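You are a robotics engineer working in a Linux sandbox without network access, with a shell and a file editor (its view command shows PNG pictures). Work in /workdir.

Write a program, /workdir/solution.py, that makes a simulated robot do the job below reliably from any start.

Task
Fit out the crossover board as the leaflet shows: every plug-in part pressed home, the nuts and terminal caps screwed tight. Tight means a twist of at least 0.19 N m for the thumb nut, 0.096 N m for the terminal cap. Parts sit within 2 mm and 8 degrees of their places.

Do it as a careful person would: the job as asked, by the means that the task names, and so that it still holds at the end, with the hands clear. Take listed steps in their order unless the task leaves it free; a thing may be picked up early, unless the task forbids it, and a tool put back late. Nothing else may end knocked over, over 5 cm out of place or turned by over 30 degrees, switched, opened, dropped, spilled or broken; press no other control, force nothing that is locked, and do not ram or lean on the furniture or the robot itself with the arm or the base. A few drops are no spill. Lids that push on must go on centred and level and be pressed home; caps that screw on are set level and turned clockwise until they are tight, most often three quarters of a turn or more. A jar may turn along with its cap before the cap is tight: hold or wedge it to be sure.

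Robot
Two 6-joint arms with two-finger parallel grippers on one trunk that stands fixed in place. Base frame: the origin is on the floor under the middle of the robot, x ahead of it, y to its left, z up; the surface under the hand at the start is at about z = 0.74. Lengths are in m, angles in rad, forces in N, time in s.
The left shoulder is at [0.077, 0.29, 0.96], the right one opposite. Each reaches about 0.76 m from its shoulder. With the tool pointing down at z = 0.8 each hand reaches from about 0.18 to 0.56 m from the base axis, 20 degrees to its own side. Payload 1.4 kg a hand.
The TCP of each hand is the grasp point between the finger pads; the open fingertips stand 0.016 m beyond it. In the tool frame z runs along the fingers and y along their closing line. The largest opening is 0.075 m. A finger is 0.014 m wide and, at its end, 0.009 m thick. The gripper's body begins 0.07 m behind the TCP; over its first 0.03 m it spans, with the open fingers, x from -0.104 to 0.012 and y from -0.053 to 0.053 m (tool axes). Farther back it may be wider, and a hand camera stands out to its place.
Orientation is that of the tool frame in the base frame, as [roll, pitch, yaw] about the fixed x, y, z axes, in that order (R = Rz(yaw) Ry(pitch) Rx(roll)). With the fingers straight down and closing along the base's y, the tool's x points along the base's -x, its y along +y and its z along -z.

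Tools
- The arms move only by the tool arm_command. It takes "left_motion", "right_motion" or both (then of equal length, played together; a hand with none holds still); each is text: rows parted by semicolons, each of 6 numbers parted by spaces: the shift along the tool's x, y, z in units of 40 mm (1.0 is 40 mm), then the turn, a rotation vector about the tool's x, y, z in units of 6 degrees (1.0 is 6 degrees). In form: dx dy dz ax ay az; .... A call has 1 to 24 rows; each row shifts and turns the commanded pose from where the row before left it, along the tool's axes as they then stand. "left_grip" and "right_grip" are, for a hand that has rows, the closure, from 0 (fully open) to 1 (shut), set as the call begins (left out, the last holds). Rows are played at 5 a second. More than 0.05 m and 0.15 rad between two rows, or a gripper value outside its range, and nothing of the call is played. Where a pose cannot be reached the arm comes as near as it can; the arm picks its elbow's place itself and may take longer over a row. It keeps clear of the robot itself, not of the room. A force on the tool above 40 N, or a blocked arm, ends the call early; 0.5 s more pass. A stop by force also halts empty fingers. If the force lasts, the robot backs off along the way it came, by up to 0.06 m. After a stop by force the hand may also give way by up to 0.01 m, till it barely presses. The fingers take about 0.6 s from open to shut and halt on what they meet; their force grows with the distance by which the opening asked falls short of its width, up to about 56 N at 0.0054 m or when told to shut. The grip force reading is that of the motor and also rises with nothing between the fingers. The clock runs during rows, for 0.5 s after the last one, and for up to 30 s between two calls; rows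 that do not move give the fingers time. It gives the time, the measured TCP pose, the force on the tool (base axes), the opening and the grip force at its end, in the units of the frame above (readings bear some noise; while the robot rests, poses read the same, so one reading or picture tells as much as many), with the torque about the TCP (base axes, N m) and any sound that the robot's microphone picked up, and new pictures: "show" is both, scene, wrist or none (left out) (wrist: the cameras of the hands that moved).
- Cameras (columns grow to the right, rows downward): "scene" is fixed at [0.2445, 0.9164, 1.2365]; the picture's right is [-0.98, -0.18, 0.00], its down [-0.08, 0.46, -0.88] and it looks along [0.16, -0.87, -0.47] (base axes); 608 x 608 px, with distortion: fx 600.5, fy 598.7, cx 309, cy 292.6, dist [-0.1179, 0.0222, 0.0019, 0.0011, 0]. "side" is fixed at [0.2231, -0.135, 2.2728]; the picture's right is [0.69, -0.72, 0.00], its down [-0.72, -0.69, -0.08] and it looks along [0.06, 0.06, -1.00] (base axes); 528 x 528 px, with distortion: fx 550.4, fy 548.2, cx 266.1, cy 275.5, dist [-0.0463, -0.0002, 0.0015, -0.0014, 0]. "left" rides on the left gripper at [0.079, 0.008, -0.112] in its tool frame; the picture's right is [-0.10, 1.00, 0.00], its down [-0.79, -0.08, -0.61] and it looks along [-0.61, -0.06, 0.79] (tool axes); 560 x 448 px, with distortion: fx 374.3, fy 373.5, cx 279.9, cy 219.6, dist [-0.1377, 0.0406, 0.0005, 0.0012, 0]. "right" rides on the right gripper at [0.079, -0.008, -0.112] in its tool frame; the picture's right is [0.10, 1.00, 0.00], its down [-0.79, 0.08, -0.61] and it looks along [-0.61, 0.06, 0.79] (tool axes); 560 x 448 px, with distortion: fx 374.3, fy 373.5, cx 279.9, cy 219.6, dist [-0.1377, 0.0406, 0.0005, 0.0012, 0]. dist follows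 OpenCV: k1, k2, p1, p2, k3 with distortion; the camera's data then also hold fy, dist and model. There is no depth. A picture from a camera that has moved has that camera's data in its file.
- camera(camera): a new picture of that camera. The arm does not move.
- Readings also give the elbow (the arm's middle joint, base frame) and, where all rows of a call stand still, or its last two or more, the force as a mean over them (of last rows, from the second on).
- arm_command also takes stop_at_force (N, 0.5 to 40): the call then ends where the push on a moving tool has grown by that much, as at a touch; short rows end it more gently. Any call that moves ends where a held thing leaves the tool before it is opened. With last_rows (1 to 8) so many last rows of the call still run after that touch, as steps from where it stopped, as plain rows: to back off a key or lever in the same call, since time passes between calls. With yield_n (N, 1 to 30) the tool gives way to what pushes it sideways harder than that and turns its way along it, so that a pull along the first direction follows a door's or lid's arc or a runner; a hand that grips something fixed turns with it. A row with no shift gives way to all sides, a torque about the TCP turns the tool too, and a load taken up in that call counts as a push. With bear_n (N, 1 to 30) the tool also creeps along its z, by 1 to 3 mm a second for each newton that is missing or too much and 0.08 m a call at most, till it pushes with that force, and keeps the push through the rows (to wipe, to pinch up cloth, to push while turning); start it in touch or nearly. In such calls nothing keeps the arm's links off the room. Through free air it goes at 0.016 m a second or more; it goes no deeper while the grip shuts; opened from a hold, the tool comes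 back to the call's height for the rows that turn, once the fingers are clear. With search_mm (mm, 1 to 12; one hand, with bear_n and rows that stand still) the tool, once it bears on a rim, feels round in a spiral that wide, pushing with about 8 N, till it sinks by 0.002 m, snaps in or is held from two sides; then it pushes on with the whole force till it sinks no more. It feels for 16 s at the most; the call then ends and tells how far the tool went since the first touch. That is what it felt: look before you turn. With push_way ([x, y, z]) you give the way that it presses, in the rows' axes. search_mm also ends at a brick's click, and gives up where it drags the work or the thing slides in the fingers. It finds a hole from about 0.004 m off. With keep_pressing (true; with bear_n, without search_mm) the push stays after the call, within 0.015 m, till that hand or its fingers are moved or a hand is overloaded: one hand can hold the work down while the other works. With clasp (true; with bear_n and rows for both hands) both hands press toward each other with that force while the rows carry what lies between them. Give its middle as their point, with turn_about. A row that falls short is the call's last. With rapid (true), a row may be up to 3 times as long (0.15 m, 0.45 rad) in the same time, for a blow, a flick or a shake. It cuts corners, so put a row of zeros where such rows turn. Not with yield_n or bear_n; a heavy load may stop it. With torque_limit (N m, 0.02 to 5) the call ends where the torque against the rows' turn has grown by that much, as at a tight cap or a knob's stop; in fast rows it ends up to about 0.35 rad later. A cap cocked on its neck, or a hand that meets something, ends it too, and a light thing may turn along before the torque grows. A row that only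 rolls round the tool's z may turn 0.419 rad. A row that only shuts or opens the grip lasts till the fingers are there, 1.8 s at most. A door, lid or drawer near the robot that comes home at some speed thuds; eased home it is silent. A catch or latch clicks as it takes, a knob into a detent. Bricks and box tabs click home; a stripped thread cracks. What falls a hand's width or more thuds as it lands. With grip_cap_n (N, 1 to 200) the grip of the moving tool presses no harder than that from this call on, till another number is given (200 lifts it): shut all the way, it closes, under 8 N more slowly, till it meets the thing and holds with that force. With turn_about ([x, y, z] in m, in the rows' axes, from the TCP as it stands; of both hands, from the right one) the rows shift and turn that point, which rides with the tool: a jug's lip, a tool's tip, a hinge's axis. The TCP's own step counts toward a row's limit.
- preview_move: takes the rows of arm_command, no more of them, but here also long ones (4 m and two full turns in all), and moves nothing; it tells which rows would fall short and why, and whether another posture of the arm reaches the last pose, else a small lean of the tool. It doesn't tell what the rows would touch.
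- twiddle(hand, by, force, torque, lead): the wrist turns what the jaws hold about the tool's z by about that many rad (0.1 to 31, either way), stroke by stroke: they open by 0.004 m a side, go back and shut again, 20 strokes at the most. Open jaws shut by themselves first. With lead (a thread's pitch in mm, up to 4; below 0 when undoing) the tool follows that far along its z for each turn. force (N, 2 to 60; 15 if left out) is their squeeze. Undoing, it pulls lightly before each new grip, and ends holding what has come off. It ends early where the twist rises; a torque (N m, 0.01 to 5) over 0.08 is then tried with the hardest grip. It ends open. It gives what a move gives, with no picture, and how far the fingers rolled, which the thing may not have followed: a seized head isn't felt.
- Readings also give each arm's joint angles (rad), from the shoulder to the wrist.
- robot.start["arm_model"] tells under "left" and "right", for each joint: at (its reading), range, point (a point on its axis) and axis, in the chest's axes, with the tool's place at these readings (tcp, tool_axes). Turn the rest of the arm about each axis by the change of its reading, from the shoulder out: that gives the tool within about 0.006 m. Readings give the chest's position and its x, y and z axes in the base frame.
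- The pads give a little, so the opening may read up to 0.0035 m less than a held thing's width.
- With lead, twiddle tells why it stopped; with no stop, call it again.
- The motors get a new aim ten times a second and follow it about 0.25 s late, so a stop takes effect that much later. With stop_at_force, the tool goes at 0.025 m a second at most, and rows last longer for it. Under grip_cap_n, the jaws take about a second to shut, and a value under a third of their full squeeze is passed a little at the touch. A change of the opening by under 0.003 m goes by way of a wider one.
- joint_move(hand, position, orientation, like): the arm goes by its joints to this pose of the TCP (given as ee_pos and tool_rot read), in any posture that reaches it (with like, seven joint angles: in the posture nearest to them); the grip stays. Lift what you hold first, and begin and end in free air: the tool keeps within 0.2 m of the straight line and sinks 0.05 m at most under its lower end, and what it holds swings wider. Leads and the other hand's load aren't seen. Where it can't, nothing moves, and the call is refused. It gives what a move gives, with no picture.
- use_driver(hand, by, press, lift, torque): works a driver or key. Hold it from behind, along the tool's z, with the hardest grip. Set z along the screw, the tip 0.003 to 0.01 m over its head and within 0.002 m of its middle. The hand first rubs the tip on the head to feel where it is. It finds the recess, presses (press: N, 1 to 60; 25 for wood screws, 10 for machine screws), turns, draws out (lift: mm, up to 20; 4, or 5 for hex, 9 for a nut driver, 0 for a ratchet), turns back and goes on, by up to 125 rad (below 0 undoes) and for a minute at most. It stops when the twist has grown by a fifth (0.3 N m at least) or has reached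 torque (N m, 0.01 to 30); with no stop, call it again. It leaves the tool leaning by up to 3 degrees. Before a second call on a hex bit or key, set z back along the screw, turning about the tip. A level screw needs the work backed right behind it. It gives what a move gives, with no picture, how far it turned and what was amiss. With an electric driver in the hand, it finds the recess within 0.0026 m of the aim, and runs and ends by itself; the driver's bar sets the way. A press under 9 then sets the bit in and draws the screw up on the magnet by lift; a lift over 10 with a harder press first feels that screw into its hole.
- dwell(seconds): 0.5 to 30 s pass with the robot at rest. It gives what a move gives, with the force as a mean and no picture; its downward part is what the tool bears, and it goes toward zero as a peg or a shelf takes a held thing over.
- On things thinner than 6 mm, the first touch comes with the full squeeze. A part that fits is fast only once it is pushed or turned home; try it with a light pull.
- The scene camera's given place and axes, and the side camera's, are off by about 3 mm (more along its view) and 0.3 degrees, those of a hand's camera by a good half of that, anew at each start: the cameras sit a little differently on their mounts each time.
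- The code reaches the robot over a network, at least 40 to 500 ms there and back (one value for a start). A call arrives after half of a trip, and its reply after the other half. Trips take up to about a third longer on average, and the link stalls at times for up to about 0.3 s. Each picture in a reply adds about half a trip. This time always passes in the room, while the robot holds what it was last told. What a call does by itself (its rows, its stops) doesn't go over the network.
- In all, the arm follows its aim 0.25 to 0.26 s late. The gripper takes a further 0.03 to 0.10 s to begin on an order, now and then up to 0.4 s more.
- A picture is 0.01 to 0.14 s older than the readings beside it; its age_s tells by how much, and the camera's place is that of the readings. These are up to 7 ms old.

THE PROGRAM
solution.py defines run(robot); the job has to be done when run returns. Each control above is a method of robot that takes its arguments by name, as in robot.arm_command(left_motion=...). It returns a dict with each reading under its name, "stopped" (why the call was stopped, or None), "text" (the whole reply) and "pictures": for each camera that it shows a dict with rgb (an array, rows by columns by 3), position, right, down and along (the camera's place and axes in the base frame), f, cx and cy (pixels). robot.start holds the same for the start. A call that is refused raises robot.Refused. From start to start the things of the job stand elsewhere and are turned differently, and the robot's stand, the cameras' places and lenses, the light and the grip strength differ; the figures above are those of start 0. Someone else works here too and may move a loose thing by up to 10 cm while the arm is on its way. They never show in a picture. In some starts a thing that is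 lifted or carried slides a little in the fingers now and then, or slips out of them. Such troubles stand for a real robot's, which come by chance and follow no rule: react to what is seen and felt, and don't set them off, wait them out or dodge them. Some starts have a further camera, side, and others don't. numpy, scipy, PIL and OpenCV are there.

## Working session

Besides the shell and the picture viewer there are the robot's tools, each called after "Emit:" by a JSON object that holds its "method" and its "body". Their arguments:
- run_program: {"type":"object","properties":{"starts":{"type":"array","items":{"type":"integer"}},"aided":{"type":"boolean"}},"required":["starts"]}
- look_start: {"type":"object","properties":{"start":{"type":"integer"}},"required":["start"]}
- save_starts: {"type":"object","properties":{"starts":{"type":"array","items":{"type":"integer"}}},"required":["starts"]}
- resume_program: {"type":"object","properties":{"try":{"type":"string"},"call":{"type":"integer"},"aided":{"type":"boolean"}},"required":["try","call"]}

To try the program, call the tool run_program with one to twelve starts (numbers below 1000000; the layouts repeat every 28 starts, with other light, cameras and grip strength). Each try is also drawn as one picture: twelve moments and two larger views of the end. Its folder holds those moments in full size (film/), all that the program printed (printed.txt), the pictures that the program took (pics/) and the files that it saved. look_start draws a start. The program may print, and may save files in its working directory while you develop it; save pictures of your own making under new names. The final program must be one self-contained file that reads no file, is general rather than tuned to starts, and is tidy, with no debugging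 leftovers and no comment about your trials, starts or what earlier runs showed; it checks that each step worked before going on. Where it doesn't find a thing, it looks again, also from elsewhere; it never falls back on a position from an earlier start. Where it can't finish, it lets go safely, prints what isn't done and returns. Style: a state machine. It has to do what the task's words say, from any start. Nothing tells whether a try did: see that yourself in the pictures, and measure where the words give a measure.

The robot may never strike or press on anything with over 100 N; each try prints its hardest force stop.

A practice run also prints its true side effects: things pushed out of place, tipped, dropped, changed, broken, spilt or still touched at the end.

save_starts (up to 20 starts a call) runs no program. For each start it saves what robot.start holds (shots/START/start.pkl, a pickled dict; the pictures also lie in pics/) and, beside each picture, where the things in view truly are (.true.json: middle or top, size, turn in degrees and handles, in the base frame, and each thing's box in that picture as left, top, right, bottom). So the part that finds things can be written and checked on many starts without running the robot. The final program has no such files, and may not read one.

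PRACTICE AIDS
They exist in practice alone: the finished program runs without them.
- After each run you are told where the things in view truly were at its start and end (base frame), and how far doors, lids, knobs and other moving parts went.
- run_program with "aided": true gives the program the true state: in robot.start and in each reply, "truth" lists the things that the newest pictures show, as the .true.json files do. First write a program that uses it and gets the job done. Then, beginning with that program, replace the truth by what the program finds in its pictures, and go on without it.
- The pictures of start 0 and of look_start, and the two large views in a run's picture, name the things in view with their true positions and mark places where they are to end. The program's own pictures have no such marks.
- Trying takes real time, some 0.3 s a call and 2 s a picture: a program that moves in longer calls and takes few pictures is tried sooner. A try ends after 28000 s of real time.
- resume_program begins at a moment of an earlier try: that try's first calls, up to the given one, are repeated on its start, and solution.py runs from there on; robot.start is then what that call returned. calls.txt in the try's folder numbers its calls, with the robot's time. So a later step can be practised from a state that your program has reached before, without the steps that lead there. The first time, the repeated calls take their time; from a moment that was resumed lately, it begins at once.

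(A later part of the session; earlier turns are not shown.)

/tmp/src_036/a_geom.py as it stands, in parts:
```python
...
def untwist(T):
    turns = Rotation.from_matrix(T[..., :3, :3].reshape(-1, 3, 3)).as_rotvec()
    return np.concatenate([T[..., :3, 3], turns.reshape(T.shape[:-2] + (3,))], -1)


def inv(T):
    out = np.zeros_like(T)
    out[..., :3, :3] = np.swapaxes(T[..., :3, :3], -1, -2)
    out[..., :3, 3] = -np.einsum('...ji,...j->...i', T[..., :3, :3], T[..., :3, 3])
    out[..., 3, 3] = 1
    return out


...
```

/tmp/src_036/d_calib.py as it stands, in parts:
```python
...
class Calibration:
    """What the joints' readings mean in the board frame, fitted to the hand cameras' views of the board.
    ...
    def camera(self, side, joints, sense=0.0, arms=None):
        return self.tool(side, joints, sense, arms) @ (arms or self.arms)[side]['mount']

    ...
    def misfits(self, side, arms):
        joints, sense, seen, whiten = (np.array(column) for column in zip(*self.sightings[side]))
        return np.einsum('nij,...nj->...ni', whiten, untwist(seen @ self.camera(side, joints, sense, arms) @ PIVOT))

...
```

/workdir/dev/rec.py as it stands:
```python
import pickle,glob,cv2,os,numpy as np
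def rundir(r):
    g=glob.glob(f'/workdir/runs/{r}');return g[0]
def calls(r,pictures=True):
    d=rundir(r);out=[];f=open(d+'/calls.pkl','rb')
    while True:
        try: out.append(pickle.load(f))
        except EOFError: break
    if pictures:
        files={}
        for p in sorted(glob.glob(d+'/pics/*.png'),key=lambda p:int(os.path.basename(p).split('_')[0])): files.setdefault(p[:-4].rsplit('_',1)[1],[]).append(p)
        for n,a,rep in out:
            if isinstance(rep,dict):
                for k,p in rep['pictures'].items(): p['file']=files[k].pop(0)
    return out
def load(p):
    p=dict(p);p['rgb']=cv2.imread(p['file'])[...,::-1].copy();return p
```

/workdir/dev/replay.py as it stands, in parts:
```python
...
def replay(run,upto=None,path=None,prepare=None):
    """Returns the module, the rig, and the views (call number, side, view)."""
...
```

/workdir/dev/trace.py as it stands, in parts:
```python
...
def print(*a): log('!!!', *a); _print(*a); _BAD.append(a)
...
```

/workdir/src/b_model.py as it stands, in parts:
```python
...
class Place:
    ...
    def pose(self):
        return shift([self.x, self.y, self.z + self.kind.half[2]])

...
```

```bash
cd /workdir; sed -n 1,62p runs/037_start130/log.txt | cut -c1-200; cat dev/replay.py; cat dev/trace.py | head -80
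```

```text
#0 t0 cpu0 FIND_BOARD 
    short #10 right 6.3 [4.0, -7.0, 46.0, -23.0, -5.0, 10.0]
    short #11 right 14.2 [0.0, -10.0, -26.0, 3.0, 3.0, -2.0]
#15 t27 cpu3 SURVEY 
    short #25 left 6.6 [-2.0, 1.0, 15.0, -14.0, -2.0, -0.0]
    short #36 right 11.2 [0.0, -14.0, -18.0, 7.0, 4.0, 7.0]
    short #45 left 6.2 [4.0, 3.0, 11.0, -9.0, 6.0, -1.0]
    stock 36 [('thumb ', [90.0, -169.0], 2.6), ('thumb ', [53.0, -371.0], 2.5), ('thumb ', [-60.0, -320.0], 2.5), ('link p', [63.0, 481.0], 2.4), ('small ', [-75.0, -185.0], 2.4), ('film c', [200.0, 3
#50 t112 cpu12 LOCATE large coil
    measure large coil 2 True [127.0, -274.6, 0.6] up [0.02, 0.01, 1.0] score 1.32  oriented
#52 t124 cpu13 PICK 
    pick right closing [-0.26, 0.97, 0.0] z [0.47, 0.13, -0.87] at [-5.0, -1.3, 9.3] down -0.87
    refit #53 0.72 [-1.4, -1.3, -0.2, -0.1, 0.1, -0.0]
    settle #58 [1.6, 0.1, 4.4]
    settle #63 [0.2, -1.4, 2.2]
    took #67 right [56.0, 56.0] 54.4
    refit #68 0.71 [1.9, 0.4, 3.4, 0.7, -2.5, 0.0]
      hold 0.41 MOVED UNSTEADY [1.9, 0.4, 3.4, 0.7, -2.5, 0.0] TRUE [-6.2, 0.4, -4.3] yaw -63 tilt 0 vs 3
#68 t147 cpu13 SET_DOWN 
    refit #70 0.62 [-0.3, 0.3, 0.1, -0.0, -0.2, -0.0]
      hold 0.6   [-0.1, 0.2, -0.1, 0.0, -0.0, 0.0] TRUE [0.6, -3.0, 5.0] yaw -63 tilt 3 vs 0
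    release right off [-46.5, -156.6, -23.8] tool x [-0.24, -0.86, -0.45] z [0.12, 0.43, -0.89]
    laid [-108.5, -261.6, -3.8]
#74 t159 cpu16 LOCATE large coil
    measure large coil 2 True [-110.4, -267.3, -4.0] up [0.01, 0.02, 1.0] score 1.22 rough oriented
    measure large coil 3 True [-108.4, -265.6, -4.7] up [0.01, 0.0, 1.0] score 1.15  oriented
#77 t167 cpu17 PICK 
    pick left closing [0.87, 0.5, -0.0] z [0.25, -0.43, -0.87] at [-3.1, 5.5, 11.0] down -0.87
    refit #79 0.69 [-1.6, 3.6, -0.6, -0.0, 0.2, 0.0]
    took #87 left [56.0, 56.0] 54.8
    refit #88 0.71 [0.3, -0.5, 1.8, 0.2, 0.4, -0.0]
      hold 0.53  UNSTEADY [0.4, -0.4, 1.1, -0.8, -0.4, 0.0] TRUE [1.5, 0.8, 1.7] yaw -4 tilt 0 vs 1
#88 t184 cpu17 EXAMINE 
    refit #93 0.81 [-0.2, -0.0, 0.9, 1.1, 0.9, -0.0]
      hold 0.63   [-0.0, -0.4, 0.6, 0.2, 0.1, -0.0] TRUE [1.7, 1.2, 1.6] yaw -3 tilt 61 vs 60
    refit #93 0.66 [3.5, 0.2, -5.4, -1.2, 0.0, -0.0]
    refit #93 0.64 [0.5, -1.1, 3.8, 0.1, -0.4, -0.0]
      hold 0.45  UNSTEADY [0.2, -0.2, 0.5, -0.1, 0.0, -0.0] TRUE [2.9, 4.7, 5.4] yaw -4 tilt 61 vs 59
    examined [1.0, -1.9, -4.4, -0.8, -0.4, -0.0]
#93 t193 cpu18 DECIDE 
#93 t193 cpu18 FIT 
    refit #95 0.69 [0.4, -0.9, 3.1, -0.3, -0.5, -0.0]
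      hold 0.44 MOVED UNSTEADY [0.4, -0.9, 3.1, -0.3, -0.5, -0.0] TRUE [-3.3, 1.1, 3.9] yaw -4 tilt 2 vs 1
!!! FIT: the large coil has moved in the fingers
#95 t197 cpu18 RECOVER 
#96 t199 cpu18 EXAMINE 
    refit #101 0.69 [0.0, 0.1, 0.8, 1.7, 1.5, 0.0]
      hold 0.62   [-0.2, -0.1, 0.0, 0.2, 0.1, -0.0] TRUE [-2.1, 3.7, 2.1] yaw -2 tilt 85 vs 83
    refit #101 0.71 [2.1, -0.4, 0.1, 1.8, 2.1, 0.0]
    refit #101 0.74 [-0.6, 1.1, 0.3, -0.3, 0.3, -0.0]
      hold 0.71   [-0.1, 0.1, -0.2, -0.2, 0.1, -0.0] TRUE [-3.2, 4.0, 2.4] yaw 0 tilt 85 vs 84
    examined [0.4, -1.1, -0.0, 2.2, 1.5, -0.0]
#101 t211 cpu19 DECIDE 
#101 t211 cpu19 FIT 
    refit #104 0.66 [0.1, -0.2, 1.1, 1.4, 0.7, -0.0]
      hold 0.64   [-0.0, -0.2, 0.3, -0.5, -0.3, -0.0] TRUE [-4.3, 2.1, 2.8] yaw -4 tilt 0 vs 0
    hover left learned True trim [-0.0, -0.2, 0.1, -0.1, 0.0, -0.0] tool z [0.48, -0.12, -0.87]
    touch #105 aim [0.0, 0.0, 0.0] got [0.9, -0.4, -0.1] z 32.4 TRUE [-4.1, 1.3, 4.4] yaw -4 tilt 0 vs 0
    touch #106 aim [0.9, -0.4, -0.1] got [2.3, -3.6, -0.2] z 19.2 TRUE [-4.4, 1.6, 3.6] yaw -4 tilt 1 vs 1
    touch #107 aim [2.3, -3.6, -0.2] got [2.6, -3.7, -0.3] z 2.6 TRUE [-4.6, 1.5, 3.2] yaw -4 tilt 1 vs 0
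    touch #108 aim [2.6, -3.7, -0.3] got [2.8, -3.7, -0.2] z -2.7 TRUE [-3.7, 1.4, 3.5] yaw -4 tilt 0 vs 0
    release left off [4.5, -0.7, -2.6] tool x [-0.84, 0.23, -0.5] z [0.48, -0.13, -0.87]
import sys,os,importlib.util,tempfile
sys.path.insert(0,'/workdir/dev')
from rec import calls,load
import numpy as np
class Done(BaseException): pass
class Replay:
    class Refused(Exception): pass
    def __init__(s,run,upto=None):
        s.C=calls(run);s.n=0;s.upto=upto or len(s.C)-1;s.start=s.full(0)
    def full(s,n):
        r=dict(s.C[n][2]);r['pictures']={k:load(p) for k,p in r['pictures'].items()};return r
    def __getattr__(s,name):
        def call(**a):
            if s.n>=s.upto: raise Done()
            s.n+=1
            if s.C[s.n][0]!=name: print('DIVERGED at',s.n,s.C[s.n][0],name);raise Done()
            if isinstance(s.C[s.n][2],str): raise s.Refused(s.C[s.n][2])
            return s.full(s.n)
        return call
def module(path):
    spec=importlib.util.spec_from_file_location('sol',path);S=importlib.util.module_from_spec(spec);sys.modules['sol']=S;spec.loader.exec_module(S);return S
def replay(run,upto=None,path=None,prepare=None):
    """Returns the module, the rig, and the views (call number, side, view)."""
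    d=f'/workdir/runs/{run}';S=module(path or d+'/solution.py');R=Replay(run,upto);rigs=[];views=[]
    init,view=S.Rig.__init__,S.Rig.view
    def init2(self,*a): rigs.append(self);init(self,*a)
    def view2(self,arm,p): v=view(self,arm,p);v.file=p['file'];views.append((R.n,arm.side,v));return v
    S.Rig.__init__,S.Rig.view=init2,view2
    if prepare: prepare(S,R)
    here=os.getcwd();os.makedirs('/tmp/replay',exist_ok=True);os.chdir('/tmp/replay')
    try: S.run(R)
    except Done: pass
    os.chdir(here);return S,rigs[0],views
def _wrap(cls, name, after=None, before=None):
    old = getattr(cls, name)
    def new(self, *a, **k):
        note = before(self, *a, **k) if before else None
        out = old(self, *a, **k)
        if after: after(self, out, note, *a, **k)
        return out
    setattr(cls, name, new)
def _at(m): return f'#{m.robot.count}'
def _r(x, n=1): return np.round(np.array(x, float), n).tolist()
def _step(j, state):
    log(f'{_at(j.rig)} t{getattr(j.rig, "clock", 0):.0f} cpu{time.process_time():.0f} {state.name}', j.place.kind.name if j.place and state.name in ('LOCATE', 'TIGHTEN', 'SEARCH') else '') if state.name != 'CHOOSE' else 0
_wrap(Job, 'step', before=_step)
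def _call(m, out, note, *a, **k):
    m.clock = out['clock']; m.reply = out
    x = [l.strip() for l in out['text'].splitlines() if 'heard' in l or 'out of reach' in l]
    if x or (out['stopped'] and 'torque grew' not in out['stopped']): log('   ', _at(m), x, out['stopped'] or '')
_wrap(Rig, 'call', _call)
_wrap(Looker, 'take_stock', lambda m, o, n, area, v: log('    stock', len(v), [(p.kind.name[:6], _r(p.pose[:2, 3], 0), _r(p.score)) for p in m.loose() if np.all((p.pose[:2, 3] > area[0]) & (p.pose[:2, 3] < area[1]))]))
_wrap(Looker, 'measure', lambda m, o, n, p, v, l: log('    measure', p.kind.name, len(v), o, _r(p.pose[:3, 3]), 'up', _r(p.pose[2, :3], 2), 'score', _r(p.score - 1, 2), 'rough' * bool(p.rough), 'oriented' * bool(p.oriented)))
_refit, _RIG, _FITS = refit, [], open('fits.pkl', 'wb')
_wrap(Rig, '__init__', lambda m, *a: _RIG.append(m))
def refit(kind, view, pose, spread, solids=()):
    o = _refit(kind, view, pose, spread, solids); m = _RIG[0]; arm = m.holder
    log('    refit', _at(m), _r(o[1], 2), _r(show(inv(pose) @ o[0])))
    base = m.calibration.arms['base']
    T = sorted([t for t in m.robot.last.get('truth') or [] if t['name'] == kind.name], key=lambda t: norm(apply(base, 1000 * np.array(t['centre'])) - pose[:3, 3]))
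    pickle.dump(dict(n=m.robot.count, kind=kind.name, seq=getattr(view, 'seq', None), lens=dict(f=view.focal[0], fy=view.focal[1], cx=view.centre[0], cy=view.centre[1], dist=view.dist), view=view.pose, free=np.packbits(view.free), hands=[(h.pose, h.opening) for h in view.hands], prior=pose, spread=spread, post=o[0], support=o[1], tool=arm and arm.pose, own=bool(arm) and norm(view.eye - (arm.pose @ arm.mount)[:3, 3]) < 3, truth=T[0] if T else None, base=base, solids=[(s.pose, s.half, s.round) for s in solids]), _FITS); _FITS.flush()
    return o
_roll = roll_evidence
def roll_evidence(view, pose, rolls):
    o = _roll(view, pose, rolls)
    log('      roll', None if o is None else (_r(o.max(), 2), np.argmax(o) / 2, _true(_RIG[0], CAN, pose @ rolls[np.argmax(o)])))
    return o
_wrap(Handler, 'pick_up', before=lambda m, arm, p, g: log('    pick', arm.side, 'closing', _r(g[:3, 1], 2), 'z', _r(g[:3, 2], 2), 'at', _r(g[:3, 3]), 'down', _r((p.pose @ g)[2, 2], 2)))
_wrap(Handler, 'take', lambda m, o, n, arm, p, w, *a: log('    took', _at(m), arm.side, _r(w), _r(arm.opening)))
_wrap(Handler, 'hand_over', before=lambda m, arm, g: log('    pass', 'closing', _r(g[:3, 1], 2), 'z', _r(g[:3, 2], 2), 'at', _r(g[:3, 3])))
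_wrap(Handler, 'examine', lambda m, o, n, arm: log('    examined', _r(show(inv(n) @ arm.load.in_hand))), lambda m, arm: arm.load.in_hand)
_wrap(Handler, 'lay_aside', lambda m, o, n, *a: log('    laid', _r(n.pose[:3, 3])), lambda m, arm: arm.load)
def _settle(m, o, n, arm, pose):
    if norm(o) > 1.5: log('    settle', _at(m), _r(o))
_wrap(Rig, 'settle', _settle)
def _true(m, kind, pose):
    T = m.robot.last.get('truth') or []
    base = m.calibration.arms['base']
    middle = apply(pose, np.array([0, 0, -4.0 * bool(kind.pitch)]))
    T = [(apply(base, 1000 * np.array(t['centre'])) - middle, t) for t in T if t['name'] == kind.name]
    if not T: return ''
    d, t = min(T, key=lambda e: norm(e[0]))
    yaw = wrap(t['yaw'] + np.arctan2(base[1, 0], base[0, 0]) / DEG - np.arctan2(pose[1, 1], pose[0, 1]) / DEG, 180)
    return f"TRUE {_r(d)} yaw {yaw:.0f} tilt {t['tilt']} vs {np.arccos(np.clip(pose[2, 2], -1, 1)) / DEG:.0f}"
def _td(m, o, n, arm, pose, spot, *a):
    off, z = m.offset(arm, pose); log('    touch', _at(m), 'aim', _r(spot * [1, 1, 57.3]), 'got', _r(off * [1, 1, 57.3]), 'z', _r(z), _true(m, arm.load.kind, arm.pose @ arm.load.in_hand))
_fp, _LAST = fit_part, [0]
def fit_part(*a, **k):
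    o = _fp(*a, **k)
    if 'radii' in k: _LAST[0] = o[1]
    return o
def _ch(m, o, n, arm, view, *a, **k):
    log('      hold', _r(_LAST[0], 2), 'MOVED' * bool(o), 'UNSTEADY' * (not arm.load.steady), _r(show(arm.load.in_hand @ inv(n) if 0 else inv(n) @ arm.load.in_hand)), _true(m, arm.load.kind, arm.pose @ arm.load.in_hand))
_wrap(Handler, 'check_hold', _ch, lambda m, arm, *a, **k: arm.load.in_hand.copy())
_te = top_evidence
def top_evidence(kind, views, poses, solids=()):
    o = _te(kind, views, poses, solids)
    if kind is not CAN and (len(views) == 1 or kind.torque) and _RIG[0].robot.count > 1 and sys._getframe(2).f_code.co_name != 'sight': log('      top', _r(o))
    return o
def _vw(m, o, n, arm, picture): o.seq = picture.get('seq')
_wrap(Rig, 'view', _vw)
_wrap(Rig, 'anchor', before=lambda m, arm: arm.adrift and log('    anchor', _at(m), arm.side, _r(arm.slack * 1e3, 0)))
def _rp(m, o, n, paths, *a, **k):
    for arm, path in paths.items():
        miss = norm((forward(arm.joints) - forward(path[-1]))[:3, 3])
        if miss > 6: log('    short', _at(m), arm.side, _r(miss), _r(arm.slack * 1e3, 0))
_wrap(Mover, 'run_paths', _rp)
_wrap(Fitter, 'touch_down', _td)
def _ph(m, o, n, arm, pose):
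    off, z = m.offset(arm, pose); log('      press', o, _r(off * [1, 1, 57.3]), 'z', _r(z), _true(m, arm.load.kind, arm.pose @ arm.load.in_hand))
_wrap(Fitter, 'press_home', _ph)
def _lg(m, arm):
    pl = min(PLACES, key=lambda p: norm(p.pose[:3, 3] - (arm.pose @ arm.load.in_hand)[:3, 3]))
```

```bash
cd /workdir; cat src/c_view.py src/e_hand.py
```

```text
from b_model import *
from functools import lru_cache


# ----------------------------------------------------------------- pictures

class View:
    """A picture, with its camera's pose in the board frame, a mask of what the gripper leaves free,
    and the things that may stand in the way."""

    def __init__(self, picture, pose):
        self.rgb = np.ascontiguousarray(picture['rgb'])
        self.pose = pose
        self.focal = np.array([picture['f'], picture.get('fy', picture['f'])])
        self.centre = np.array([picture['cx'], picture['cy']])
        self.dist = np.array(picture.get('dist', np.zeros(5)), float)
        self.free = np.ones(self.rgb.shape[:2], np.uint8)
        self.hands = []

    @property
    @lru_cache(5)
    def light(self):
        return np.log(self.rgb.astype(np.float32) + 25)

    @property
    def eye(self):
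        return self.pose[:3, 3]

    def pixels(self, local):
        """Pixels of points in the camera's frame; points behind or far beside it land outside the picture."""
        depth = np.maximum(local[..., 2], 1e-3)
        x, y = local[..., 0] / depth, local[..., 1] / depth
        r2 = x * x + y * y
        k1, k2, p1, p2 = self.dist[:4]
        gain = 1 + np.minimum(r2, 1.5) * (k1 + k2 * np.minimum(r2, 1.5))
        uv = np.stack([x * gain + 2 * p1 * x * y + p2 * (r2 + 2 * x * x),
                       y * gain + 2 * p2 * x * y + p1 * (r2 + 2 * y * y)], -1)
        return np.where(r2[..., None] < 4, uv * self.focal + self.centre, -999.0)

    def project(self, points):
        return self.pixels((points - self.eye) @ self.pose[:3, :3])

    def rays(self, uv):
        uv = np.asarray(uv, float)
        K = np.array([[self.focal[0], 0, self.centre[0]], [0, self.focal[1], self.centre[1]], [0, 0, 1]])
        flat = cv2.undistortPoints(uv.reshape(-1, 1, 2), K, self.dist).reshape(uv.shape)
        return unit(np.concatenate([flat, np.ones(uv.shape[:-1] + (1,))], -1)) @ self.pose[:3, :3].T

    def sees(self, uv):
        return sample(self.free, uv, cv2.INTER_NEAREST) > 0

    def in_sight(self, points, solids=()):
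        """Whether the points lie in the picture, hidden neither by a hand nor by one of the solids."""
        uv = self.project(points)
        seen = np.all((uv > 4) & (uv < np.array(self.rgb.shape[1::-1]) - 5), -1)
        for thing in self.hands + list(solids):
            seen[seen] = ~thing.hides(self.eye, points[seen], 0.3)
        return seen

    def cover(self, balls):
        """Mask out what the balls (rows of x, y, z and radius) may hide."""
        local = (balls[:, :3] - self.eye) @ self.pose[:3, :3]
        for (u, v), depth, radius in zip(self.pixels(local), local[:, 2], balls[:, 3] + 10):
            if u > -900 and depth > radius:
                cv2.circle(self.free, (int(u), int(v)), int(self.focal[0] * radius / depth), 0, -1)

    def scale(self, point):
        """Pixels per mm at a point."""
        return self.focal[0] / norm(point - self.eye)


def sample(image, uv, how=cv2.INTER_LINEAR):
    flat = uv.reshape(-1, 2).astype(np.float32)
    rows = np.zeros((len(flat) // 512 + 1) * 512 * 2, np.float32).reshape(-1, 2)
    rows[:len(flat)] = flat
    out = cv2.remap(image, rows.reshape(-1, 512, 2), None, how)
    return out.reshape((-1,) + image.shape[2:])[:len(flat)].reshape(uv.shape[:-1] + image.shape[2:])


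def camera_pose(picture):
    return frame(picture['right'], picture['along'], 1000 * np.asarray(picture['position']))


def stroke(a, b, count=6):
    return np.linspace(a, b, count)


def arcs(centre, radius, pieces, count=6):
    angles = 2 * np.pi * (np.arange(pieces)[:, None] + np.linspace(0.08, 0.92, count)) / pieces
    return list(np.asarray(centre) + radius * np.stack([np.cos(angles), np.sin(angles), 0 * angles], -1))


def normals(uv):
    """Unit normals to strokes of pixels."""
    along = unit(np.gradient(uv, axis=-2))
    return np.stack([along[..., 1], -along[..., 0]], -1)


def profiles(image, uv, across, weights, offsets):
    """The picture across each stroke, averaged along the stroke."""
    values = sample(image, uv[:, :, None] + across[:, :, None] * offsets[:, None])
    weights = (weights / (weights.sum(1, keepdims=True) + 1e-9)).astype(np.float32)
    return np.einsum('nk,nk...->n...', weights, values)


def peaks(response, offsets, preference):
    """Offset and height of the best peak of each row."""
    inner = response[:, 1:-1]
    is_peak = (inner >= response[:, :-2]) & (inner > response[:, 2:])
    best = np.argmax(np.where(is_peak, inner * preference[1:-1], -1), 1)
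    rows = np.arange(len(response))
    left, top, right = (response[rows, best + k] for k in range(3))
    fraction = np.clip(0.5 * (left - right) / np.minimum(left - 2 * top + right, -1e-9), -0.5, 0.5)
    return offsets[best + 1] + fraction * (offsets[1] - offsets[0]), top * is_peak[rows, best]


# --------------------------------------------------------- finding the board

def board_marks():
    """Strokes along the board's white print, and along the brass rings of its sockets."""
    lines, rings = [], []
    for place in PLACES:
        x, y, (half_x, half_y, _) = place.x, place.y, place.kind.half + 1.8
        if place.kind.pitch:
            for side in (-1, 1):
                lines.append(stroke([x - half_x + 1.5, y + side * half_y, 0], [x + half_x - 1.5, y + side * half_y, 0]))
                for end in (-1, 1):
                    lines.append(stroke([x + side * half_x, y + end, 0], [x + side * half_x, y + end * (half_y - 1.5), 0]))
                rings += arcs([x, y + side * place.kind.pitch / 2, SOCKET_TOP], 2.6, 4)
        elif place.z == 0:
            lines += arcs([x, y, 0], half_x - 0.6, 12)
    return np.array(lines), np.array(rings)


PRINT_LINES, BRASS_RINGS = board_marks()


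def match_marks(view, solids, radius):
    """Offsets of the board's marks from where the view's pose puts them."""
    offsets = np.arange(-radius - 2.5, radius + 2.6, 0.5)
    found = []
    for marks, channel, least in ((PRINT_LINES, 2, 0.07), (BRASS_RINGS, 0, 0.1)):
        uv = view.project(marks)
        across = normals(uv)
        seen = view.sees(uv + radius * across) & view.sees(uv - radius * across)
        if marks is BRASS_RINGS:
            seen &= (radius < 3) & (norm(uv[:, 0] - uv[:, -1]) > 5)[:, None]
        keep = seen.sum(1) >= 4
        marks, uv, across, seen = marks[keep], uv[keep], across[keep], seen[keep]
        for solid in solids:
            seen &= ~solid.hides(view.eye, marks + [0, 0, 0.6], 0.5)
        keep = seen.sum(1) >= 4
        marks, uv, across, seen = marks[keep], uv[keep], across[keep], seen[keep]
        if not len(marks):
            continue
        p = profiles(view.light[..., channel], uv, across, seen, offsets)
        ridge = p[:, 4:-4] - 0.5 * (p[:, :-8] + p[:, 8:])
        ridge *= (p[:, 4:-4] > p[:, :-8]) & (p[:, 4:-4] > p[:, 8:])
        offset, height = peaks(ridge, offsets[4:-4], 1 / (1 + (offsets[4:-4] / radius) ** 2))
        middle = np.round((seen * np.arange(6)).sum(1) / seen.sum(1)).astype(int)
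        rows = np.arange(len(marks))
        target = (uv[rows, middle] * across[rows, middle]).sum(-1) + offset
        found.append((marks[rows, middle], across[rows, middle], target, height > least))
    if not found:
        return None
    return [np.concatenate(column) for column in zip(*found)]


def track_board(view, solids, spread):
    """Refine the view's pose on the board's marks, from within spread mm.

    Returns the pose and its information matrix (for a twist in the camera's frame), or None."""
    first = view.pose
    pivot = shift([0, 0, 150])
    prior = np.diag(1 / np.array([spread] * 3 + [spread / 200] * 3) ** 2)
    steps = np.vstack([np.zeros(6), np.diag([0.1] * 3 + [0.001] * 3)])
    state, result = np.zeros(6), None
    radii = [r for r in (12, 8, 5) if r <= 2.5 * spread + 2] + [3, 2]
    for radius in radii:
        matches = match_marks(view, solids, radius)
        if matches is None or matches[3].sum() < 10:
            result = None
            break
        points, across, target = (column[matches[3]] for column in matches[:3])
        for width in np.geomspace(radius / 2, max(radius / 8, 0.4), 4):
            poses = first @ pivot @ twist(state + steps) @ inv(pivot)
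            error = (view.pixels(apply(inv(poses), points)) * across).sum(-1) - target
            J = (error[1:] - error[0]).T / steps[1:].diagonal()
            weight = 1 / (1 + (error[0] / width) ** 2) ** 2 / 0.4 ** 2
            information = J.T @ (J * weight[:, None])
            state = state - np.linalg.solve(information + prior, J.T @ (weight * error[0]) + prior @ state)
        view.pose = first @ pivot @ twist(state) @ inv(pivot)
        good = np.sum(np.abs(error[0]) < 0.7)
        result = (view.pose, information, good, len(matches[3])) if good >= max(10, 0.45 * len(matches[3])) else None
    view.pose = first
    return result


def board_sketch(step):
    """A top view of the board and its rails: how brown they are, and their dark and white details."""
    x, y = np.meshgrid(np.arange(-125, 125, step), np.arange(-180, 280, step), indexing='ij')
    grid = np.stack([x, y, np.full(x.shape, -5.0)], -1)
    brown = np.any([solid.distance(grid) < 0 for solid in BOARD + RAILS], 0).astype(np.float32)
    detail = -np.any([solid.distance(grid + [0, 0, 9]) < 0.5 for solid in FITTINGS], 0).astype(np.float32)
    cells = np.round((PRINT_LINES.reshape(-1, 3)[:, :2] - grid[0, 0, :2]) / step).astype(int)
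    detail[cells[:, 0], cells[:, 1]] += 0.4
    return np.dstack([brown, detail]), grid[0, 0, :2]


def search_board(view, area, tilts=(0.0,), yaws=np.arange(-12, 13, 3) * DEG):
    """Guesses, best first, at the camera's true pose, with the board's middle within area of where it is expected."""
    step = 3.0
    sketch, corner = board_sketch(step)
    x, y = np.meshgrid(np.arange(corner[0] - area, 125 + area, step), np.arange(corner[1] - area, 280 + area, step),
                       indexing='ij')
    grid = np.stack([x, y, 0 * x], -1)
    sketch = cv2.GaussianBlur(sketch, (0, 0), 1.0)
    light = np.log(view.rgb.astype(np.float32) + 15)
    pivot = tuple(-corner[::-1] / step)
    guesses = []
    for tilt in tilts:
        pose = view.pose @ turn(0, tilt)
        uv = view.pixels(apply(inv(pose), grid))
        seen = view.sees(uv).astype(np.float32)
        top = sample(light, uv)
        brown = np.clip(top[..., 0] - top[..., 2] - 0.1, 0, 0.4) / 0.4
        brown = cv2.GaussianBlur((brown - 0.4) * seen, (0, 0), 1.0)
        grey = top.mean(-1)
        surround = cv2.GaussianBlur(grey * seen, (0, 0), 4) / (cv2.GaussianBlur(seen, (0, 0), 4) + 1e-3)
        detail = cv2.GaussianBlur(np.clip(grey - surround, -0.5, 0.5) * seen, (0, 0), 0.7)
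        for yaw in yaws:
            turned = cv2.warpAffine(sketch, cv2.getRotationMatrix2D(pivot, yaw / DEG, 1), sketch.shape[1::-1])
            score = cv2.matchTemplate(np.dstack([brown, detail]), (turned - np.float32([0.5, 0])) * np.float32([1, 25]),
                                      cv2.TM_CCORR)
            i, j = np.unravel_index(np.argmax(score), score.shape)
            board = shift([i * step - area, j * step - area, 0]) @ turn(2, yaw)
            guesses.append((score[i, j], inv(board) @ pose))
    return [pose for _, pose in sorted(guesses, key=lambda guess: -guess[0])]


# ------------------------------------------------------- finding the leaflet
# Leaflet frame: origin in the middle of its lower edge, y along that edge, z up the sheet, x into it.

LEAFLET_SLANT = 29.5 * DEG
LEAFLET_PANELS = [(140, 225, 55, 30, 2), (3, 212, 43, 23, 1), (-135, 212, 43, 23, 1),
                  (139, 127, 46, 25, 1), (0, 127, 46, 25, 1), (-160, 128, 45, 26, 1),
                  (153, 42, 52, 28, 1), (-2, 45, 56, 31, 2), (-142, 43, 54, 34, 2)]


def leaflet_probes():
    """Pairs of points on a picture of the leaflet and on the white paper beside it, with their weights."""
    pairs, weights = [], []
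    for y, z, half_y, half_z, weight in LEAFLET_PANELS:
        for a, b in ((1, 0), (-1, 0), (0.5, 1), (-0.5, -1), (0.5, -1)):
            edge, out = np.array([0, y + a * half_y, z + b * half_z]), np.array([0, int(a), b])
            if abs(edge[1]) < 195:
                pairs.append([edge - 14 * out, edge + 9 * out])
                weights.append(weight)
    return np.array(pairs), np.array(weights)


def search_leaflet(views, low, high):
    """The pose of the leaflet, which stands on the table between the corners low and high."""
    pairs, weights = leaflet_probes()
    blurred = [cv2.GaussianBlur(view.light[..., 2], (0, 0), 4 * view.scale(np.array([250, 0, 100]))) for view in views]
    low, high = np.array([*low, -28 * DEG]), np.array([*high, 28 * DEG])
    for step in np.outer([12, 4], [1, 1, 0.33 * DEG]):
        places = np.stack(np.meshgrid(*map(np.arange, low, high, step)), -1).reshape(-1, 3)
        poses = shift(places * [1, 1, 0] + TABLE * EZ) @ turn(2, places[:, 2]) @ turn(1, LEAFLET_SLANT)
        points, scores = apply(poses, pairs.reshape(-1, 3)).astype(np.float32), 0
        for view, image in zip(views, blurred):
            uv = view.project(points).reshape(len(poses), -1, 2, 2)
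            values = sample(image, uv)
            scores += (np.clip(values[..., 1] - values[..., 0], -0.3, 0.25) - 0.04) * view.sees(uv).all(-1) @ weights
        low, high = (places[np.argmax(scores)] + sign * 1.4 * step for sign in (-1, 1))
    return poses[np.argmax(scores)]
from d_calib import *


# ----------------------------------------------------------------- the hand
# Tool frame, with a finger's y counted outwards from its pad. A finger looks like a wedge whose web sweeps back,
# and needs the room of a stack of blocks.

OPEN = 75.0
FINGER_Z = np.array([-68, -52, -40, -20, -12, 0, 8, 14, 16.0])
FINGER_BACK = np.array([-100, -90, -59, -38, -30.5, -19.5, -12, -7, -6])
FINGER_INNER = np.array([4.5, 4.5, 3.6, 1.7, 1.2, 0.45, 0.1, 0.4, 0.9])
FINGER_OUTER = np.array([25, 24.8, 19.9, 11.5, 8.2, 5.5, 4.6, 3, 1.7])
FINGER_FRONT, FINGER_TIP = 6.0, 16.0
HAND_BODY = [block((-104, 9), (-45, 45), (-98, -61)), block((-76, -12), (-32, 32), (-200, -98), True)]
HAND_CAMERA = block((0, 104), (-24, 24), (-142, -100))
FINGER_BLOCKS = [block((-7, 7), (0, 9), (-14, 16)), block((-29.5, 7), (0.3, 9), (-14, 3.5)), block((-7, 7), (0, 12), (-14, -11.3)),
                 block((-54, 7), (1.3, 18), (-34, -14)), block((-97, 7), (3, 25), (-62, -34)),
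                 Solid(shift([-8.6, 2.5, 6.2]) @ turn(1, 42 * DEG), [3.8, 2.5, 7.5])]
FINGER_POINTS = np.array([(x, y, z) for xs, ys, z in [
    ((-7, 0, 7), (0, 9), 16), ((-7, 7), (0, 9), 10), ((-11.5,), (0, 4.5), 8.5), ((7, -14, -22, -29.5), (0.3, 9), 3.5),
    ((7, -29.5), (0.3, 9), -4), ((7, -7), (12,), -11.3), ((7, -5, -17, -29), (18,), -14), ((7,), (0,), -14),
    ((-41, -54), (1.3, 9.5, 18), -14), ((7, -54), (1.3, 18), -24), ((7, -20, -47), (25,), -34),
    ((-68, -82, -97), (3, 14, 25), -34), ((7, -97), (3, 25), -50)]
    for x in xs for y in ys], float)
BODY_BALLS = np.array([(x, y, -80, 21) for x in (-88, -60, -32, -6) for y in (-32, 0, 32)]
                      + [(-44, 0, -122, 34), (25, 0, -122, 12), (52, 0, -122, 14), (79, 0, -124, 23)], float)


def hand_balls(opening):
    """The hand as balls: rows of x, y, z and radius."""
    finger = np.c_[FINGER_POINTS + [0, opening / 2, 0], np.zeros(len(FINGER_POINTS))]
    return np.vstack([finger, finger * [1, -1, 1, 1], BODY_BALLS])


def wedge_distance(points, opening):
    x, z, out = points[..., 0], points[..., 2], np.abs(points[..., 1]) - opening / 2
    return np.max([x - FINGER_FRONT, 0.7 * (np.interp(z, FINGER_Z, FINGER_BACK) - x), z - FINGER_TIP, FINGER_Z[0] - z,
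                   -out, 0.93 * (out - np.interp(z, FINGER_Z, FINGER_OUTER))], 0)


def hand_distance(points, opening):
    folded = np.stack([points[..., 0], np.abs(points[..., 1]) - opening / 2, points[..., 2]], -1)
    return np.min([solid.distance(folded) for solid in FINGER_BLOCKS]
                  + [solid.distance(points) for solid in HAND_BODY + [HAND_CAMERA]], 0)


class Hand:
    """A hand at some pose, as a thing that hides others."""

    def __init__(self, pose, opening):
        self.pose, self.opening = pose, opening

    def hides(self, eye, points, margin=0.0):
        back = inv(self.pose)
        eye, points = apply(back, eye), apply(back, points)
        steps = np.cumsum(np.geomspace(1, 6, 45))
        along = np.minimum(steps, norm(eye - points)[..., None] - 30)
        way = points[..., None, :] + unit(eye - points)[..., None, :] * along[..., None]
        hidden = np.any(wedge_distance(way, self.opening + 2) < margin + 0.6, -1)
        return hidden | np.any([solid.hides(eye, points, margin) for solid in HAND_BODY], 0)


def hand_mask(view, mount, opening):
    """Which pixels of a hand's camera look past that hand."""
    rings = [[(x, opening / 2 + y, z) for x in (FINGER_FRONT, back) for y in (0, outer)]
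             for z, back, outer in zip(FINGER_Z, FINGER_BACK, FINGER_OUTER)]
    pieces = [np.array(a + b) * [1, sign, 1] for a, b in zip(rings, rings[1:]) for sign in (1, -1)]
    pieces += [np.array([(x, y + step, z) for x in (7, -60) for step in (0, 15) for z in (-62, -95)], float)
               for y in range(-45, 45, 15)]
    covered = np.zeros(view.rgb.shape[:2], np.uint8)
    for piece in pieces:
        uv = view.pixels(apply(inv(mount), piece))
        cv2.fillConvexPoly(covered, cv2.convexHull(uv[uv[:, 0] > -900].round().astype(np.int32)), 1)
    return 1 - cv2.dilate(covered, cv2.getStructuringElement(cv2.MORPH_ELLIPSE, (9, 9)))


def hand_outline(side, opening):
    """Strokes along the open hand's outline, as its own camera sees it."""
    strokes = []
    for sign in (1, -1):
        outer = np.c_[np.full(len(FINGER_Z), FINGER_FRONT), sign * (opening / 2 + FINGER_OUTER), FINGER_Z]
        inner = np.c_[FINGER_BACK, sign * (opening / 2 + FINGER_INNER), FINGER_Z]
        strokes += [stroke(line[k], line[k + 1], 8)[1:-1] for line, first in ((outer, 1), (inner, 3))
                    for k in range(first, 7)]
        strokes.append(stroke(*[[FINGER_FRONT, sign * (opening / 2 + y), 15.9] for y in (0.9, 1.7)]))
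    mirror = [1, 1 if side == 'left' else -1, 1]
    ledges = [((6, 8, -63.05), (6, 14, -63.05)), ((6, 15, -63.05), (6, 21, -63.05)), ((3, -4, -72.1), (3, -16, -72.1))]
    return np.array(strokes + [stroke(a, b) * mirror for a, b in ledges])
```

```bash
cd /workdir; cat > dev/t130.py <<'E'
import sys,pickle;sys.path[:0]=['/workdir/dev','/workdir/src']
import replay as RP, numpy as np
np.set_printoptions(precision=1,suppress=True,linewidth=200)
run=sys.argv[1];upto=int(sys.argv[2])
def prepare(S,R):
    old=S.Calibration.add;ot=S.track_board;last=[None]
    def tb(view,solids,spread):
        o=ot(view,solids,spread);last[0]=(o and o[2:],spread)
        if o is None and sys._getframe(1).f_code.co_name=='learn': print('#',R.n,'no track, spread %.1f'%spread, sys._getframe(1).f_locals['side'])
        return o
    S.track_board=tb
    def add(c,side,joints,sense,pose,info):
        e=S.untwist(S.inv(c.camera(side,joints,sense)@S.PIVOT)@pose@S.PIVOT)*[1,1,1,57.3,57.3,57.3]
        print('#',R.n,side,'innov',e,last[0][0],'spread %.1f'%last[0][1],'q',joints*57.3);old(c,side,joints,sense,pose,info)
    S.Calibration.add=add
S,rig,views=RP.replay(run,upto,prepare=prepare)
c=rig.calibration
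print('state',c.state[:4],'\n',c.state[4:34],'\n',c.state[34:]);print((c.USUAL+c.state*c.SPREAD)[:4])
for s in S.SIDES: print(s,np.sqrt((c.misfits(s,c.arms)**2).mean(-1)))
print(c.seats.keys())
E
python dev/t130.py 037_start130 55 2>&1 | cut -c1-200
```

```text
# 2 left innov [   5.61 -102.83   -0.13   -1.29    0.93   -0.71] (np.int64(46), 46) spread 8.0 q [ -5.31  36.67  88.5   61.45  47.29 -42.28]
# 3 left innov [-1.52 -2.19 -1.59  0.13  0.09 -0.12] (np.int64(96), 96) spread 8.0 q [-10.04  57.32  66.15  55.75  42.12 -69.88]
# 4 left innov [-0.34  0.04 -0.13  0.06 -0.07  0.04] (np.int64(81), 82) spread 2.8 q [ -2.17  58.06  57.33  72.26  26.73 -76.74]
# 5 left innov [-0.22 -0.25 -0.43  0.01 -0.06 -0.05] (np.int64(77), 79) spread 2.0 q [-10.64  60.05  45.21  80.42  14.3  -83.68]
# 6 left innov [-0.25  0.1  -0.53 -0.13  0.15 -0.03] (np.int64(90), 90) spread 1.8 q [ -25.63   62.3    42.6    79.36   -5.   -100.39]
# 7 left innov [ 0.96 -0.3   0.45 -0.08  0.09  0.1 ] (np.int64(73), 73) spread 1.6 q [ -20.85   45.74   71.54   62.48   -6.25 -109.96]
# 9 right innov [ 4.21 -6.72 -3.35 -2.39  4.52 -2.15] (np.int64(67), 67) spread 8.0 q [ 22.4   28.11  94.86  34.58 -34.96  70.34]
# 10 right innov [ 5.72 -1.81 -9.57  0.17  1.28 -0.22] (np.int64(51), 54) spread 8.0 q [ 26.41  71.32  33.17  65.12 -44.32 103.56]
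# 11 no track, spread 3.0 right
# 13 right innov [-4.57  1.86  1.58 -0.03 -0.77  0.12] (np.int64(70), 70) spread 2.9 q [ 24.77  48.1   90.82  14.12 -42.67  96.  ]
# 14 no track, spread 2.3 right
# 15 no track, spread 2.5 right
# 28 right innov [ 0.1   6.37 -2.57 -0.32 -0.18 -0.12] (np.int64(34), 41) spread 5.5 q [ -7.96  14.32 104.83  64.97 -23.76  26.03]
# 43 left innov [-0.14  0.79 -0.55 -0.09 -0.07 -0.16] (np.int64(19), 19) spread 1.7 q [  1.99  48.23  65.89  69.13 -11.17  42.41]
# 46 left innov [ 0.4   0.32  0.02  0.24 -0.07  0.02] (np.int64(59), 59) spread 1.5 q [   1.82   53.67   69.26   47.4    42.11 -110.55]
state [ 1.05  0.99 -0.11 -0.04] 
 [-0.08 -0.53 -0.31  0.09 -0.21 -0.19 -0.51  0.28  0.15 -0.31 -0.21 -0.6   0.   -0.53  0.11  0.62  1.1   0.   -0.03  0.12  1.16 -0.27  0.44  0.19 -1.06  0.9  -0.18 -0.77  0.11  0.56] 
 [ 0.06  0.51  0.35 -0.74 -0.13  0.06  0.17  0.23  1.27 -0.86  0.27 -0.4   0.   -3.16 -0.63  2.24 -0.29  0.    1.21 -3.24  2.   -1.59  1.08 -0.68  0.31  0.17  0.03  0.23  0.07 -0.06]
[498.83  69.21 755.57  -0.  ]
left [0.46 0.38 0.49 0.25 0.57 0.26 0.54 0.49]
right [0.39 0.88 0.76 1.14]
dict_keys(['left', 'right'])
```

```bash
cd /workdir; cat src/i_move.py; cat dev/rec.py | head -40
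```

```text
from h_rig import *
from itertools import islice, repeat


# ------------------------------------------------------- moving about the bench

PARKED = {side: inverse(inv(ARM_BASE[side]) @ downward([310, 445 * sign, 1000], 0.3 * sign, 0.25))
          for side, sign in zip(SIDES, (1, -1))}
TRAVEL_GAP = 14.0


class NoWay(Trouble):
    """The arms cannot get to where they are wanted."""


class Part:
    """A part, with its pose on the bench or in a hand.

    The score tells how well pictures bear the pose out. Rough means that only its whereabouts are known, sure that
    its kind is, oriented that its top is, and steady that its seat in the fingers is."""

    def __init__(self, kind, pose, score=0.0, rough=False):
        self.kind, self.pose, self.score, self.rough = kind, pose, score, rough
        self.sure = self.oriented = self.steady = False
        self.in_hand = self.place = None
        self.failures = self.moves = 0

    @property
    def upright(self):
        return self.pose[2, 2] > 0.9

    @property
    def on_board(self):
        return bool(np.all(np.abs(self.pose[:2, 3]) < BOARD[1].half[:2]))

    @property
    def solids(self):
        kind = self.kind
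        if self.rough:
            return [Solid(shift(self.pose[:3, 3]), [norm(kind.half[1:]) + 3] * 2 + [kind.half.max() + 5], True)]
        body = Solid(self.pose, kind.half, kind.round)
        if not kind.pitch or self.place:
            return [body]
        pins = self.pose @ shift([0, 0, -kind.half[2] - PIN_LENGTH / 2])
        return [body, Solid(pins, [1, kind.pitch / 2 + 1, PIN_LENGTH / 2])]


class Mover(Rig):
    """The rig, with what it knows of the things around it."""

    def __init__(self, robot):
        super().__init__(robot)
        self.parts = []
        self.backdrop = [BACK_OF_BENCH]
        self.random = np.random.default_rng(0)

    def things(self, skip=None):
        """What stands on the board and the table."""
        return FITTINGS + [solid for part in self.parts if part is not skip and part.in_hand is None for solid in part.solids]

    def obstacles(self, skip=None):
        beam = Solid(self.calibration.arms['base'] @ BEAM.pose, BEAM.half)
        return [TABLE_TOP, beam] + self.backdrop + BOARD + RAILS + self.things(skip)

    def room(self, arm, joints, opening=None, skip=None):
        """How far the arm keeps from the obstacles at each set of joint angles."""
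        return gaps(arm.balls(joints, opening)[..., 1:, :], self.obstacles(skip))

    def room_between(self, joints, openings):
        """How far the arms keep from each other, at their joint angles and openings."""
        a, b = (arm.balls(joints[arm], openings[arm]) for arm in self.arms)
        links = len(LINK_BALLS) + 2
        return np.min([hand_gaps(balls, arm.tool(joints[arm]), openings[arm]) for arm, balls in zip(self.arms, (b, a))]
                      + [ball_gaps(a[..., :links, :], b[..., :links, :]) - 10], 0)

    def backed(self, arm, joints, back):
        return np.clip(self.calibration.joints(arm.side, arm.tool(joints) @ shift([0, 0, -back])), JOINT_LOW, JOINT_HIGH)

    def raised(self, arm, joints, height):
        lifted = self.calibration.joints(arm.side, shift([0, 0, height]) @ arm.tool(joints))
        return lifted if arm.leeway(lifted) > 0.02 else np.clip(joints + np.array([0, -1.5, 1, 0, 0, 0]) * height / 400,
                                                                JOINT_LOW + 0.03, JOINT_HIGH - 0.03)

    def routes(self, arm, start, goal, opening):
        """Joint paths from the start to the goal that keep clear of the obstacles, the plainest first."""
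        leave, arrive = self.backed(arm, start, 60), self.backed(arm, goal, 60)
        detours = [[], [arrive], [leave], [leave, arrive]]
        for height in (50, 110):
            up, over = self.raised(arm, start, height), self.raised(arm, goal, height)
            detours += [[self.raised(arm, (start + goal) / 2, height)], [up], [over], [up, over]]
        detours += [[leave, PARKED[arm.side], arrive], [up, PARKED[arm.side], over]]
        detours += [[up, (up + over) / 2 + self.random.normal(0, 0.4, 6), over] for _ in range(25)]
        for detour in detours:
            path = interpolate([start] + detour + [goal])
            if all(arm.leeway(joints) > -0.03 for joints in detour) and arm.spares_itself(path[2:-2]).all():
                if keeps_clear(self.room(arm, path, opening), TRAVEL_GAP):
                    yield path

    def clear_paths(self, stands, goals, openings):
        """Paths on which the arms that have goals get there from their stands at the same time, if there are any."""
        choices = [self.routes(arm, stands[arm], goals[arm], openings[arm]) if arm in goals
                   else repeat(np.array([stands[arm]] * 2)) for arm in self.arms]
        for pair in islice(zip(*choices), 14 if len(goals) == 1 else 2):
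            paths = dict(zip(self.arms, pair))
            rows = {arm: np.vstack([stands[arm], path]) for arm, path in pace(paths, 0.6).items()}
            if keeps_clear(self.room_between(rows, openings), 20):
                return {arm: paths[arm] for arm in goals}

    def schedules(self, goals):
        """Ways to reach the goals in stages: at once, in turn, and with one arm or both parked first."""
        yield [goals]
        for parked in range(3):
            for order in (self.arms, self.arms[::-1]):
                stages = [{arm: PARKED[arm.side]} for arm in order[::-1][:parked]]
                stages += [{arm: goals[arm]} for arm in order if arm in goals]
                if len(stages) > 1:
                    yield stages

    def travel(self, goals, grips=None, **options):
        """Take one arm or both to joint angles, and their fingers to the openings in grips."""
        grips = grips or {}
        openings = {arm: max(arm.opening, grips.get(arm, 0)) for arm in self.arms}
        for stages in self.schedules(goals):
            stands, plan = {arm: arm.joints for arm in self.arms}, []
            for stage in stages:
                plan.append(self.clear_paths(stands, stage, openings))
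                stands |= stage
                if not plan[-1] or (stage is not stages[-1] and self.room_between(stands, openings) < 20):
                    break
            else:
                for paths in plan[:-1]:
                    self.run_paths(paths, grips)
                return self.run_paths(plan[-1], grips, **options)
        raise NoWay('there is no clear way')

    def run_paths(self, paths, grips, **options):
        for arm in paths:
            self.anchor(arm)
            arm.trim = np.eye(4)
        reply = self.follow(paths, grips={arm: grips[arm] for arm in grips if arm in paths}, hold=1, **options)
        miss = max(norm((forward(arm.joints) - forward(path[-1]))[:3, 3]) for arm, path in paths.items())
        if miss > 20:
            for arm in paths:
                if arm.adrift:
                    self.anchor(arm)
            self.follow({arm: path[np.argmin(norm(path - arm.joints))::-1] for arm, path in paths.items()}, 0.6)
        for arm in paths:
            arm.moves += np.inf if miss > 10 else 0
        if miss > 20:
            raise Trouble('an arm has been held up on its way')
        return reply

    def picture(self, camera, reply=None):
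        """The camera's picture in the reply, or else a new one."""
        return (reply or {}).get('pictures', {}).get(camera) or self.robot.camera(camera=camera)['pictures'][camera]

    def look(self, arm, reply=None):
        view = self.view(arm, self.picture(arm.side, reply))
        carried = [Solid(each.pose @ each.load.in_hand, each.load.kind.half + 2, each.load.kind.round)
                   for each in self.arms if each.load]
        self.learn(arm, view, self.things() + carried + [self.other(arm).hand] * self.are_close())
        return view

    def are_close(self):
        return bool(norm(self.arms[0].pose[:3, 3] - self.arms[1].pose[:3, 3]) < 330)

    def viewpoints(self, arm, target, distances=(180, 240), elevations=(55, 88), apart_from=(), aims=(2, 19), count=1):
        """Joint angles at which the hand's camera has the target ahead of its fingers, the nearest first."""
        draw = lambda low, high: self.random.uniform(low, high, 3000)
        bearing = turn(2, draw(-np.pi, np.pi)) @ turn(1, (90 + draw(*elevations)) * DEG)
        cameras = (shift(target) @ bearing @ shift(-draw(*distances)[:, None] * EZ) @ turn(2, draw(-np.pi, np.pi))
                   @ turn(0, -draw(*aims) * DEG))
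        joints = self.calibration.joints(arm.side, cameras @ inv(arm.mount))
        cost = norm((joints - arm.joints) * [2, 2, 1.5, 1, 1, 0.7]) + 0.004 * norm(cameras[:, :3, 3] - target)
        cost += 2 * np.maximum(0.6 + (cameras @ inv(arm.mount))[:, 2, 2], 0)
        for view in apart_from:
            cost += 6 * np.maximum(0.55 - norm(unit(view.eye - target) + bearing[:, :3, 2]), 0)
        order = np.flatnonzero(arm.can_take(joints, 0.06 if self.calibration.sightings[arm.side] else 0.3))
        order, found = order[np.argsort(cost[order])], []
        for batch in (order[:8], order[8:80]):
            if len(batch) and len(found) < count:
                found += list(joints[batch[self.room(arm, joints[batch], None if arm.load else OPEN) > 20]])
        return found[:count]

    def look_from(self, arm, joints):
        return self.look(arm, self.go_alone(arm, joints, None if arm.load else OPEN))

    def go_alone(self, arm, joints, opening=None):
        """Take an arm to joint angles and a picture from there, with the other arm out of the way."""
        idle = self.other(arm)
        goals = {arm: joints} | ({idle: PARKED[idle.side]} if np.abs(idle.joints - PARKED[idle.side]).max() > 0.1 else {})
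        return self.travel(goals, {arm: opening} if opening else {}, show='wrist' if len(goals) == 1 else 'none')


def keeps_clear(room, gap):
    """Whether a path keeps the gap, or near its ends at least no less than the ends themselves."""
    steps = np.arange(len(room))
    return bool(np.all(room >= np.minimum(gap, np.minimum(room[0] + steps, room[-1] + steps[::-1]) - 1.5)))
import pickle,glob,cv2,os,numpy as np
def rundir(r):
    g=glob.glob(f'/workdir/runs/{r}');return g[0]
def calls(r,pictures=True):
    d=rundir(r);out=[];f=open(d+'/calls.pkl','rb')
    while True:
        try: out.append(pickle.load(f))
        except EOFError: break
    if pictures:
        files={}
        for p in sorted(glob.glob(d+'/pics/*.png'),key=lambda p:int(os.path.basename(p).split('_')[0])): files.setdefault(p[:-4].rsplit('_',1)[1],[]).append(p)
        for n,a,rep in out:
            if isinstance(rep,dict):
                for k,p in rep['pictures'].items(): p['file']=files[k].pop(0)
    return out
def load(p):
    p=dict(p);p['rgb']=cv2.imread(p['file'])[...,::-1].copy();return p
```

```bash
cd /workdir; python - <<'E'
import sys;sys.path[:0]=['dev','src']
from rec import calls
import numpy as np
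C=calls('037_start130')
for n in range(7,17):
    name,a,r=C[n][:3]
    print(n,name,{k:(v if not isinstance(v,str) or len(v)<12 else v.count(';')+1) for k,v in a.items() if k not in('position','orientation','like')},r['clock'],np.round(r['right_joint angles'],3),r['right_wrist_force'],r['stopped'],[ (k,p.get('age_s')) for k,p in r['pictures'].items()])
E
```

```text
7 arm_command {'show': 'wrist', 'left_grip': 0.0, 'left_motion': 4} 12.6 [-0.524 -0.002  0.     1.728  1.164  1.515 -0.216] [0.5, -0.1, -0.2] None [('left', 0.034)]
8 arm_command {'show': 'none', 'right_motion': 15, 'left_motion': 15} 16.2 [0.391 0.49  0.    1.656 0.602 0.96  1.227] [-0.9, -0.8, 0.2] None []Traceback (most recent call last):
  File "<stdin>", line 7, in <module>
KeyError: 'clock'
```

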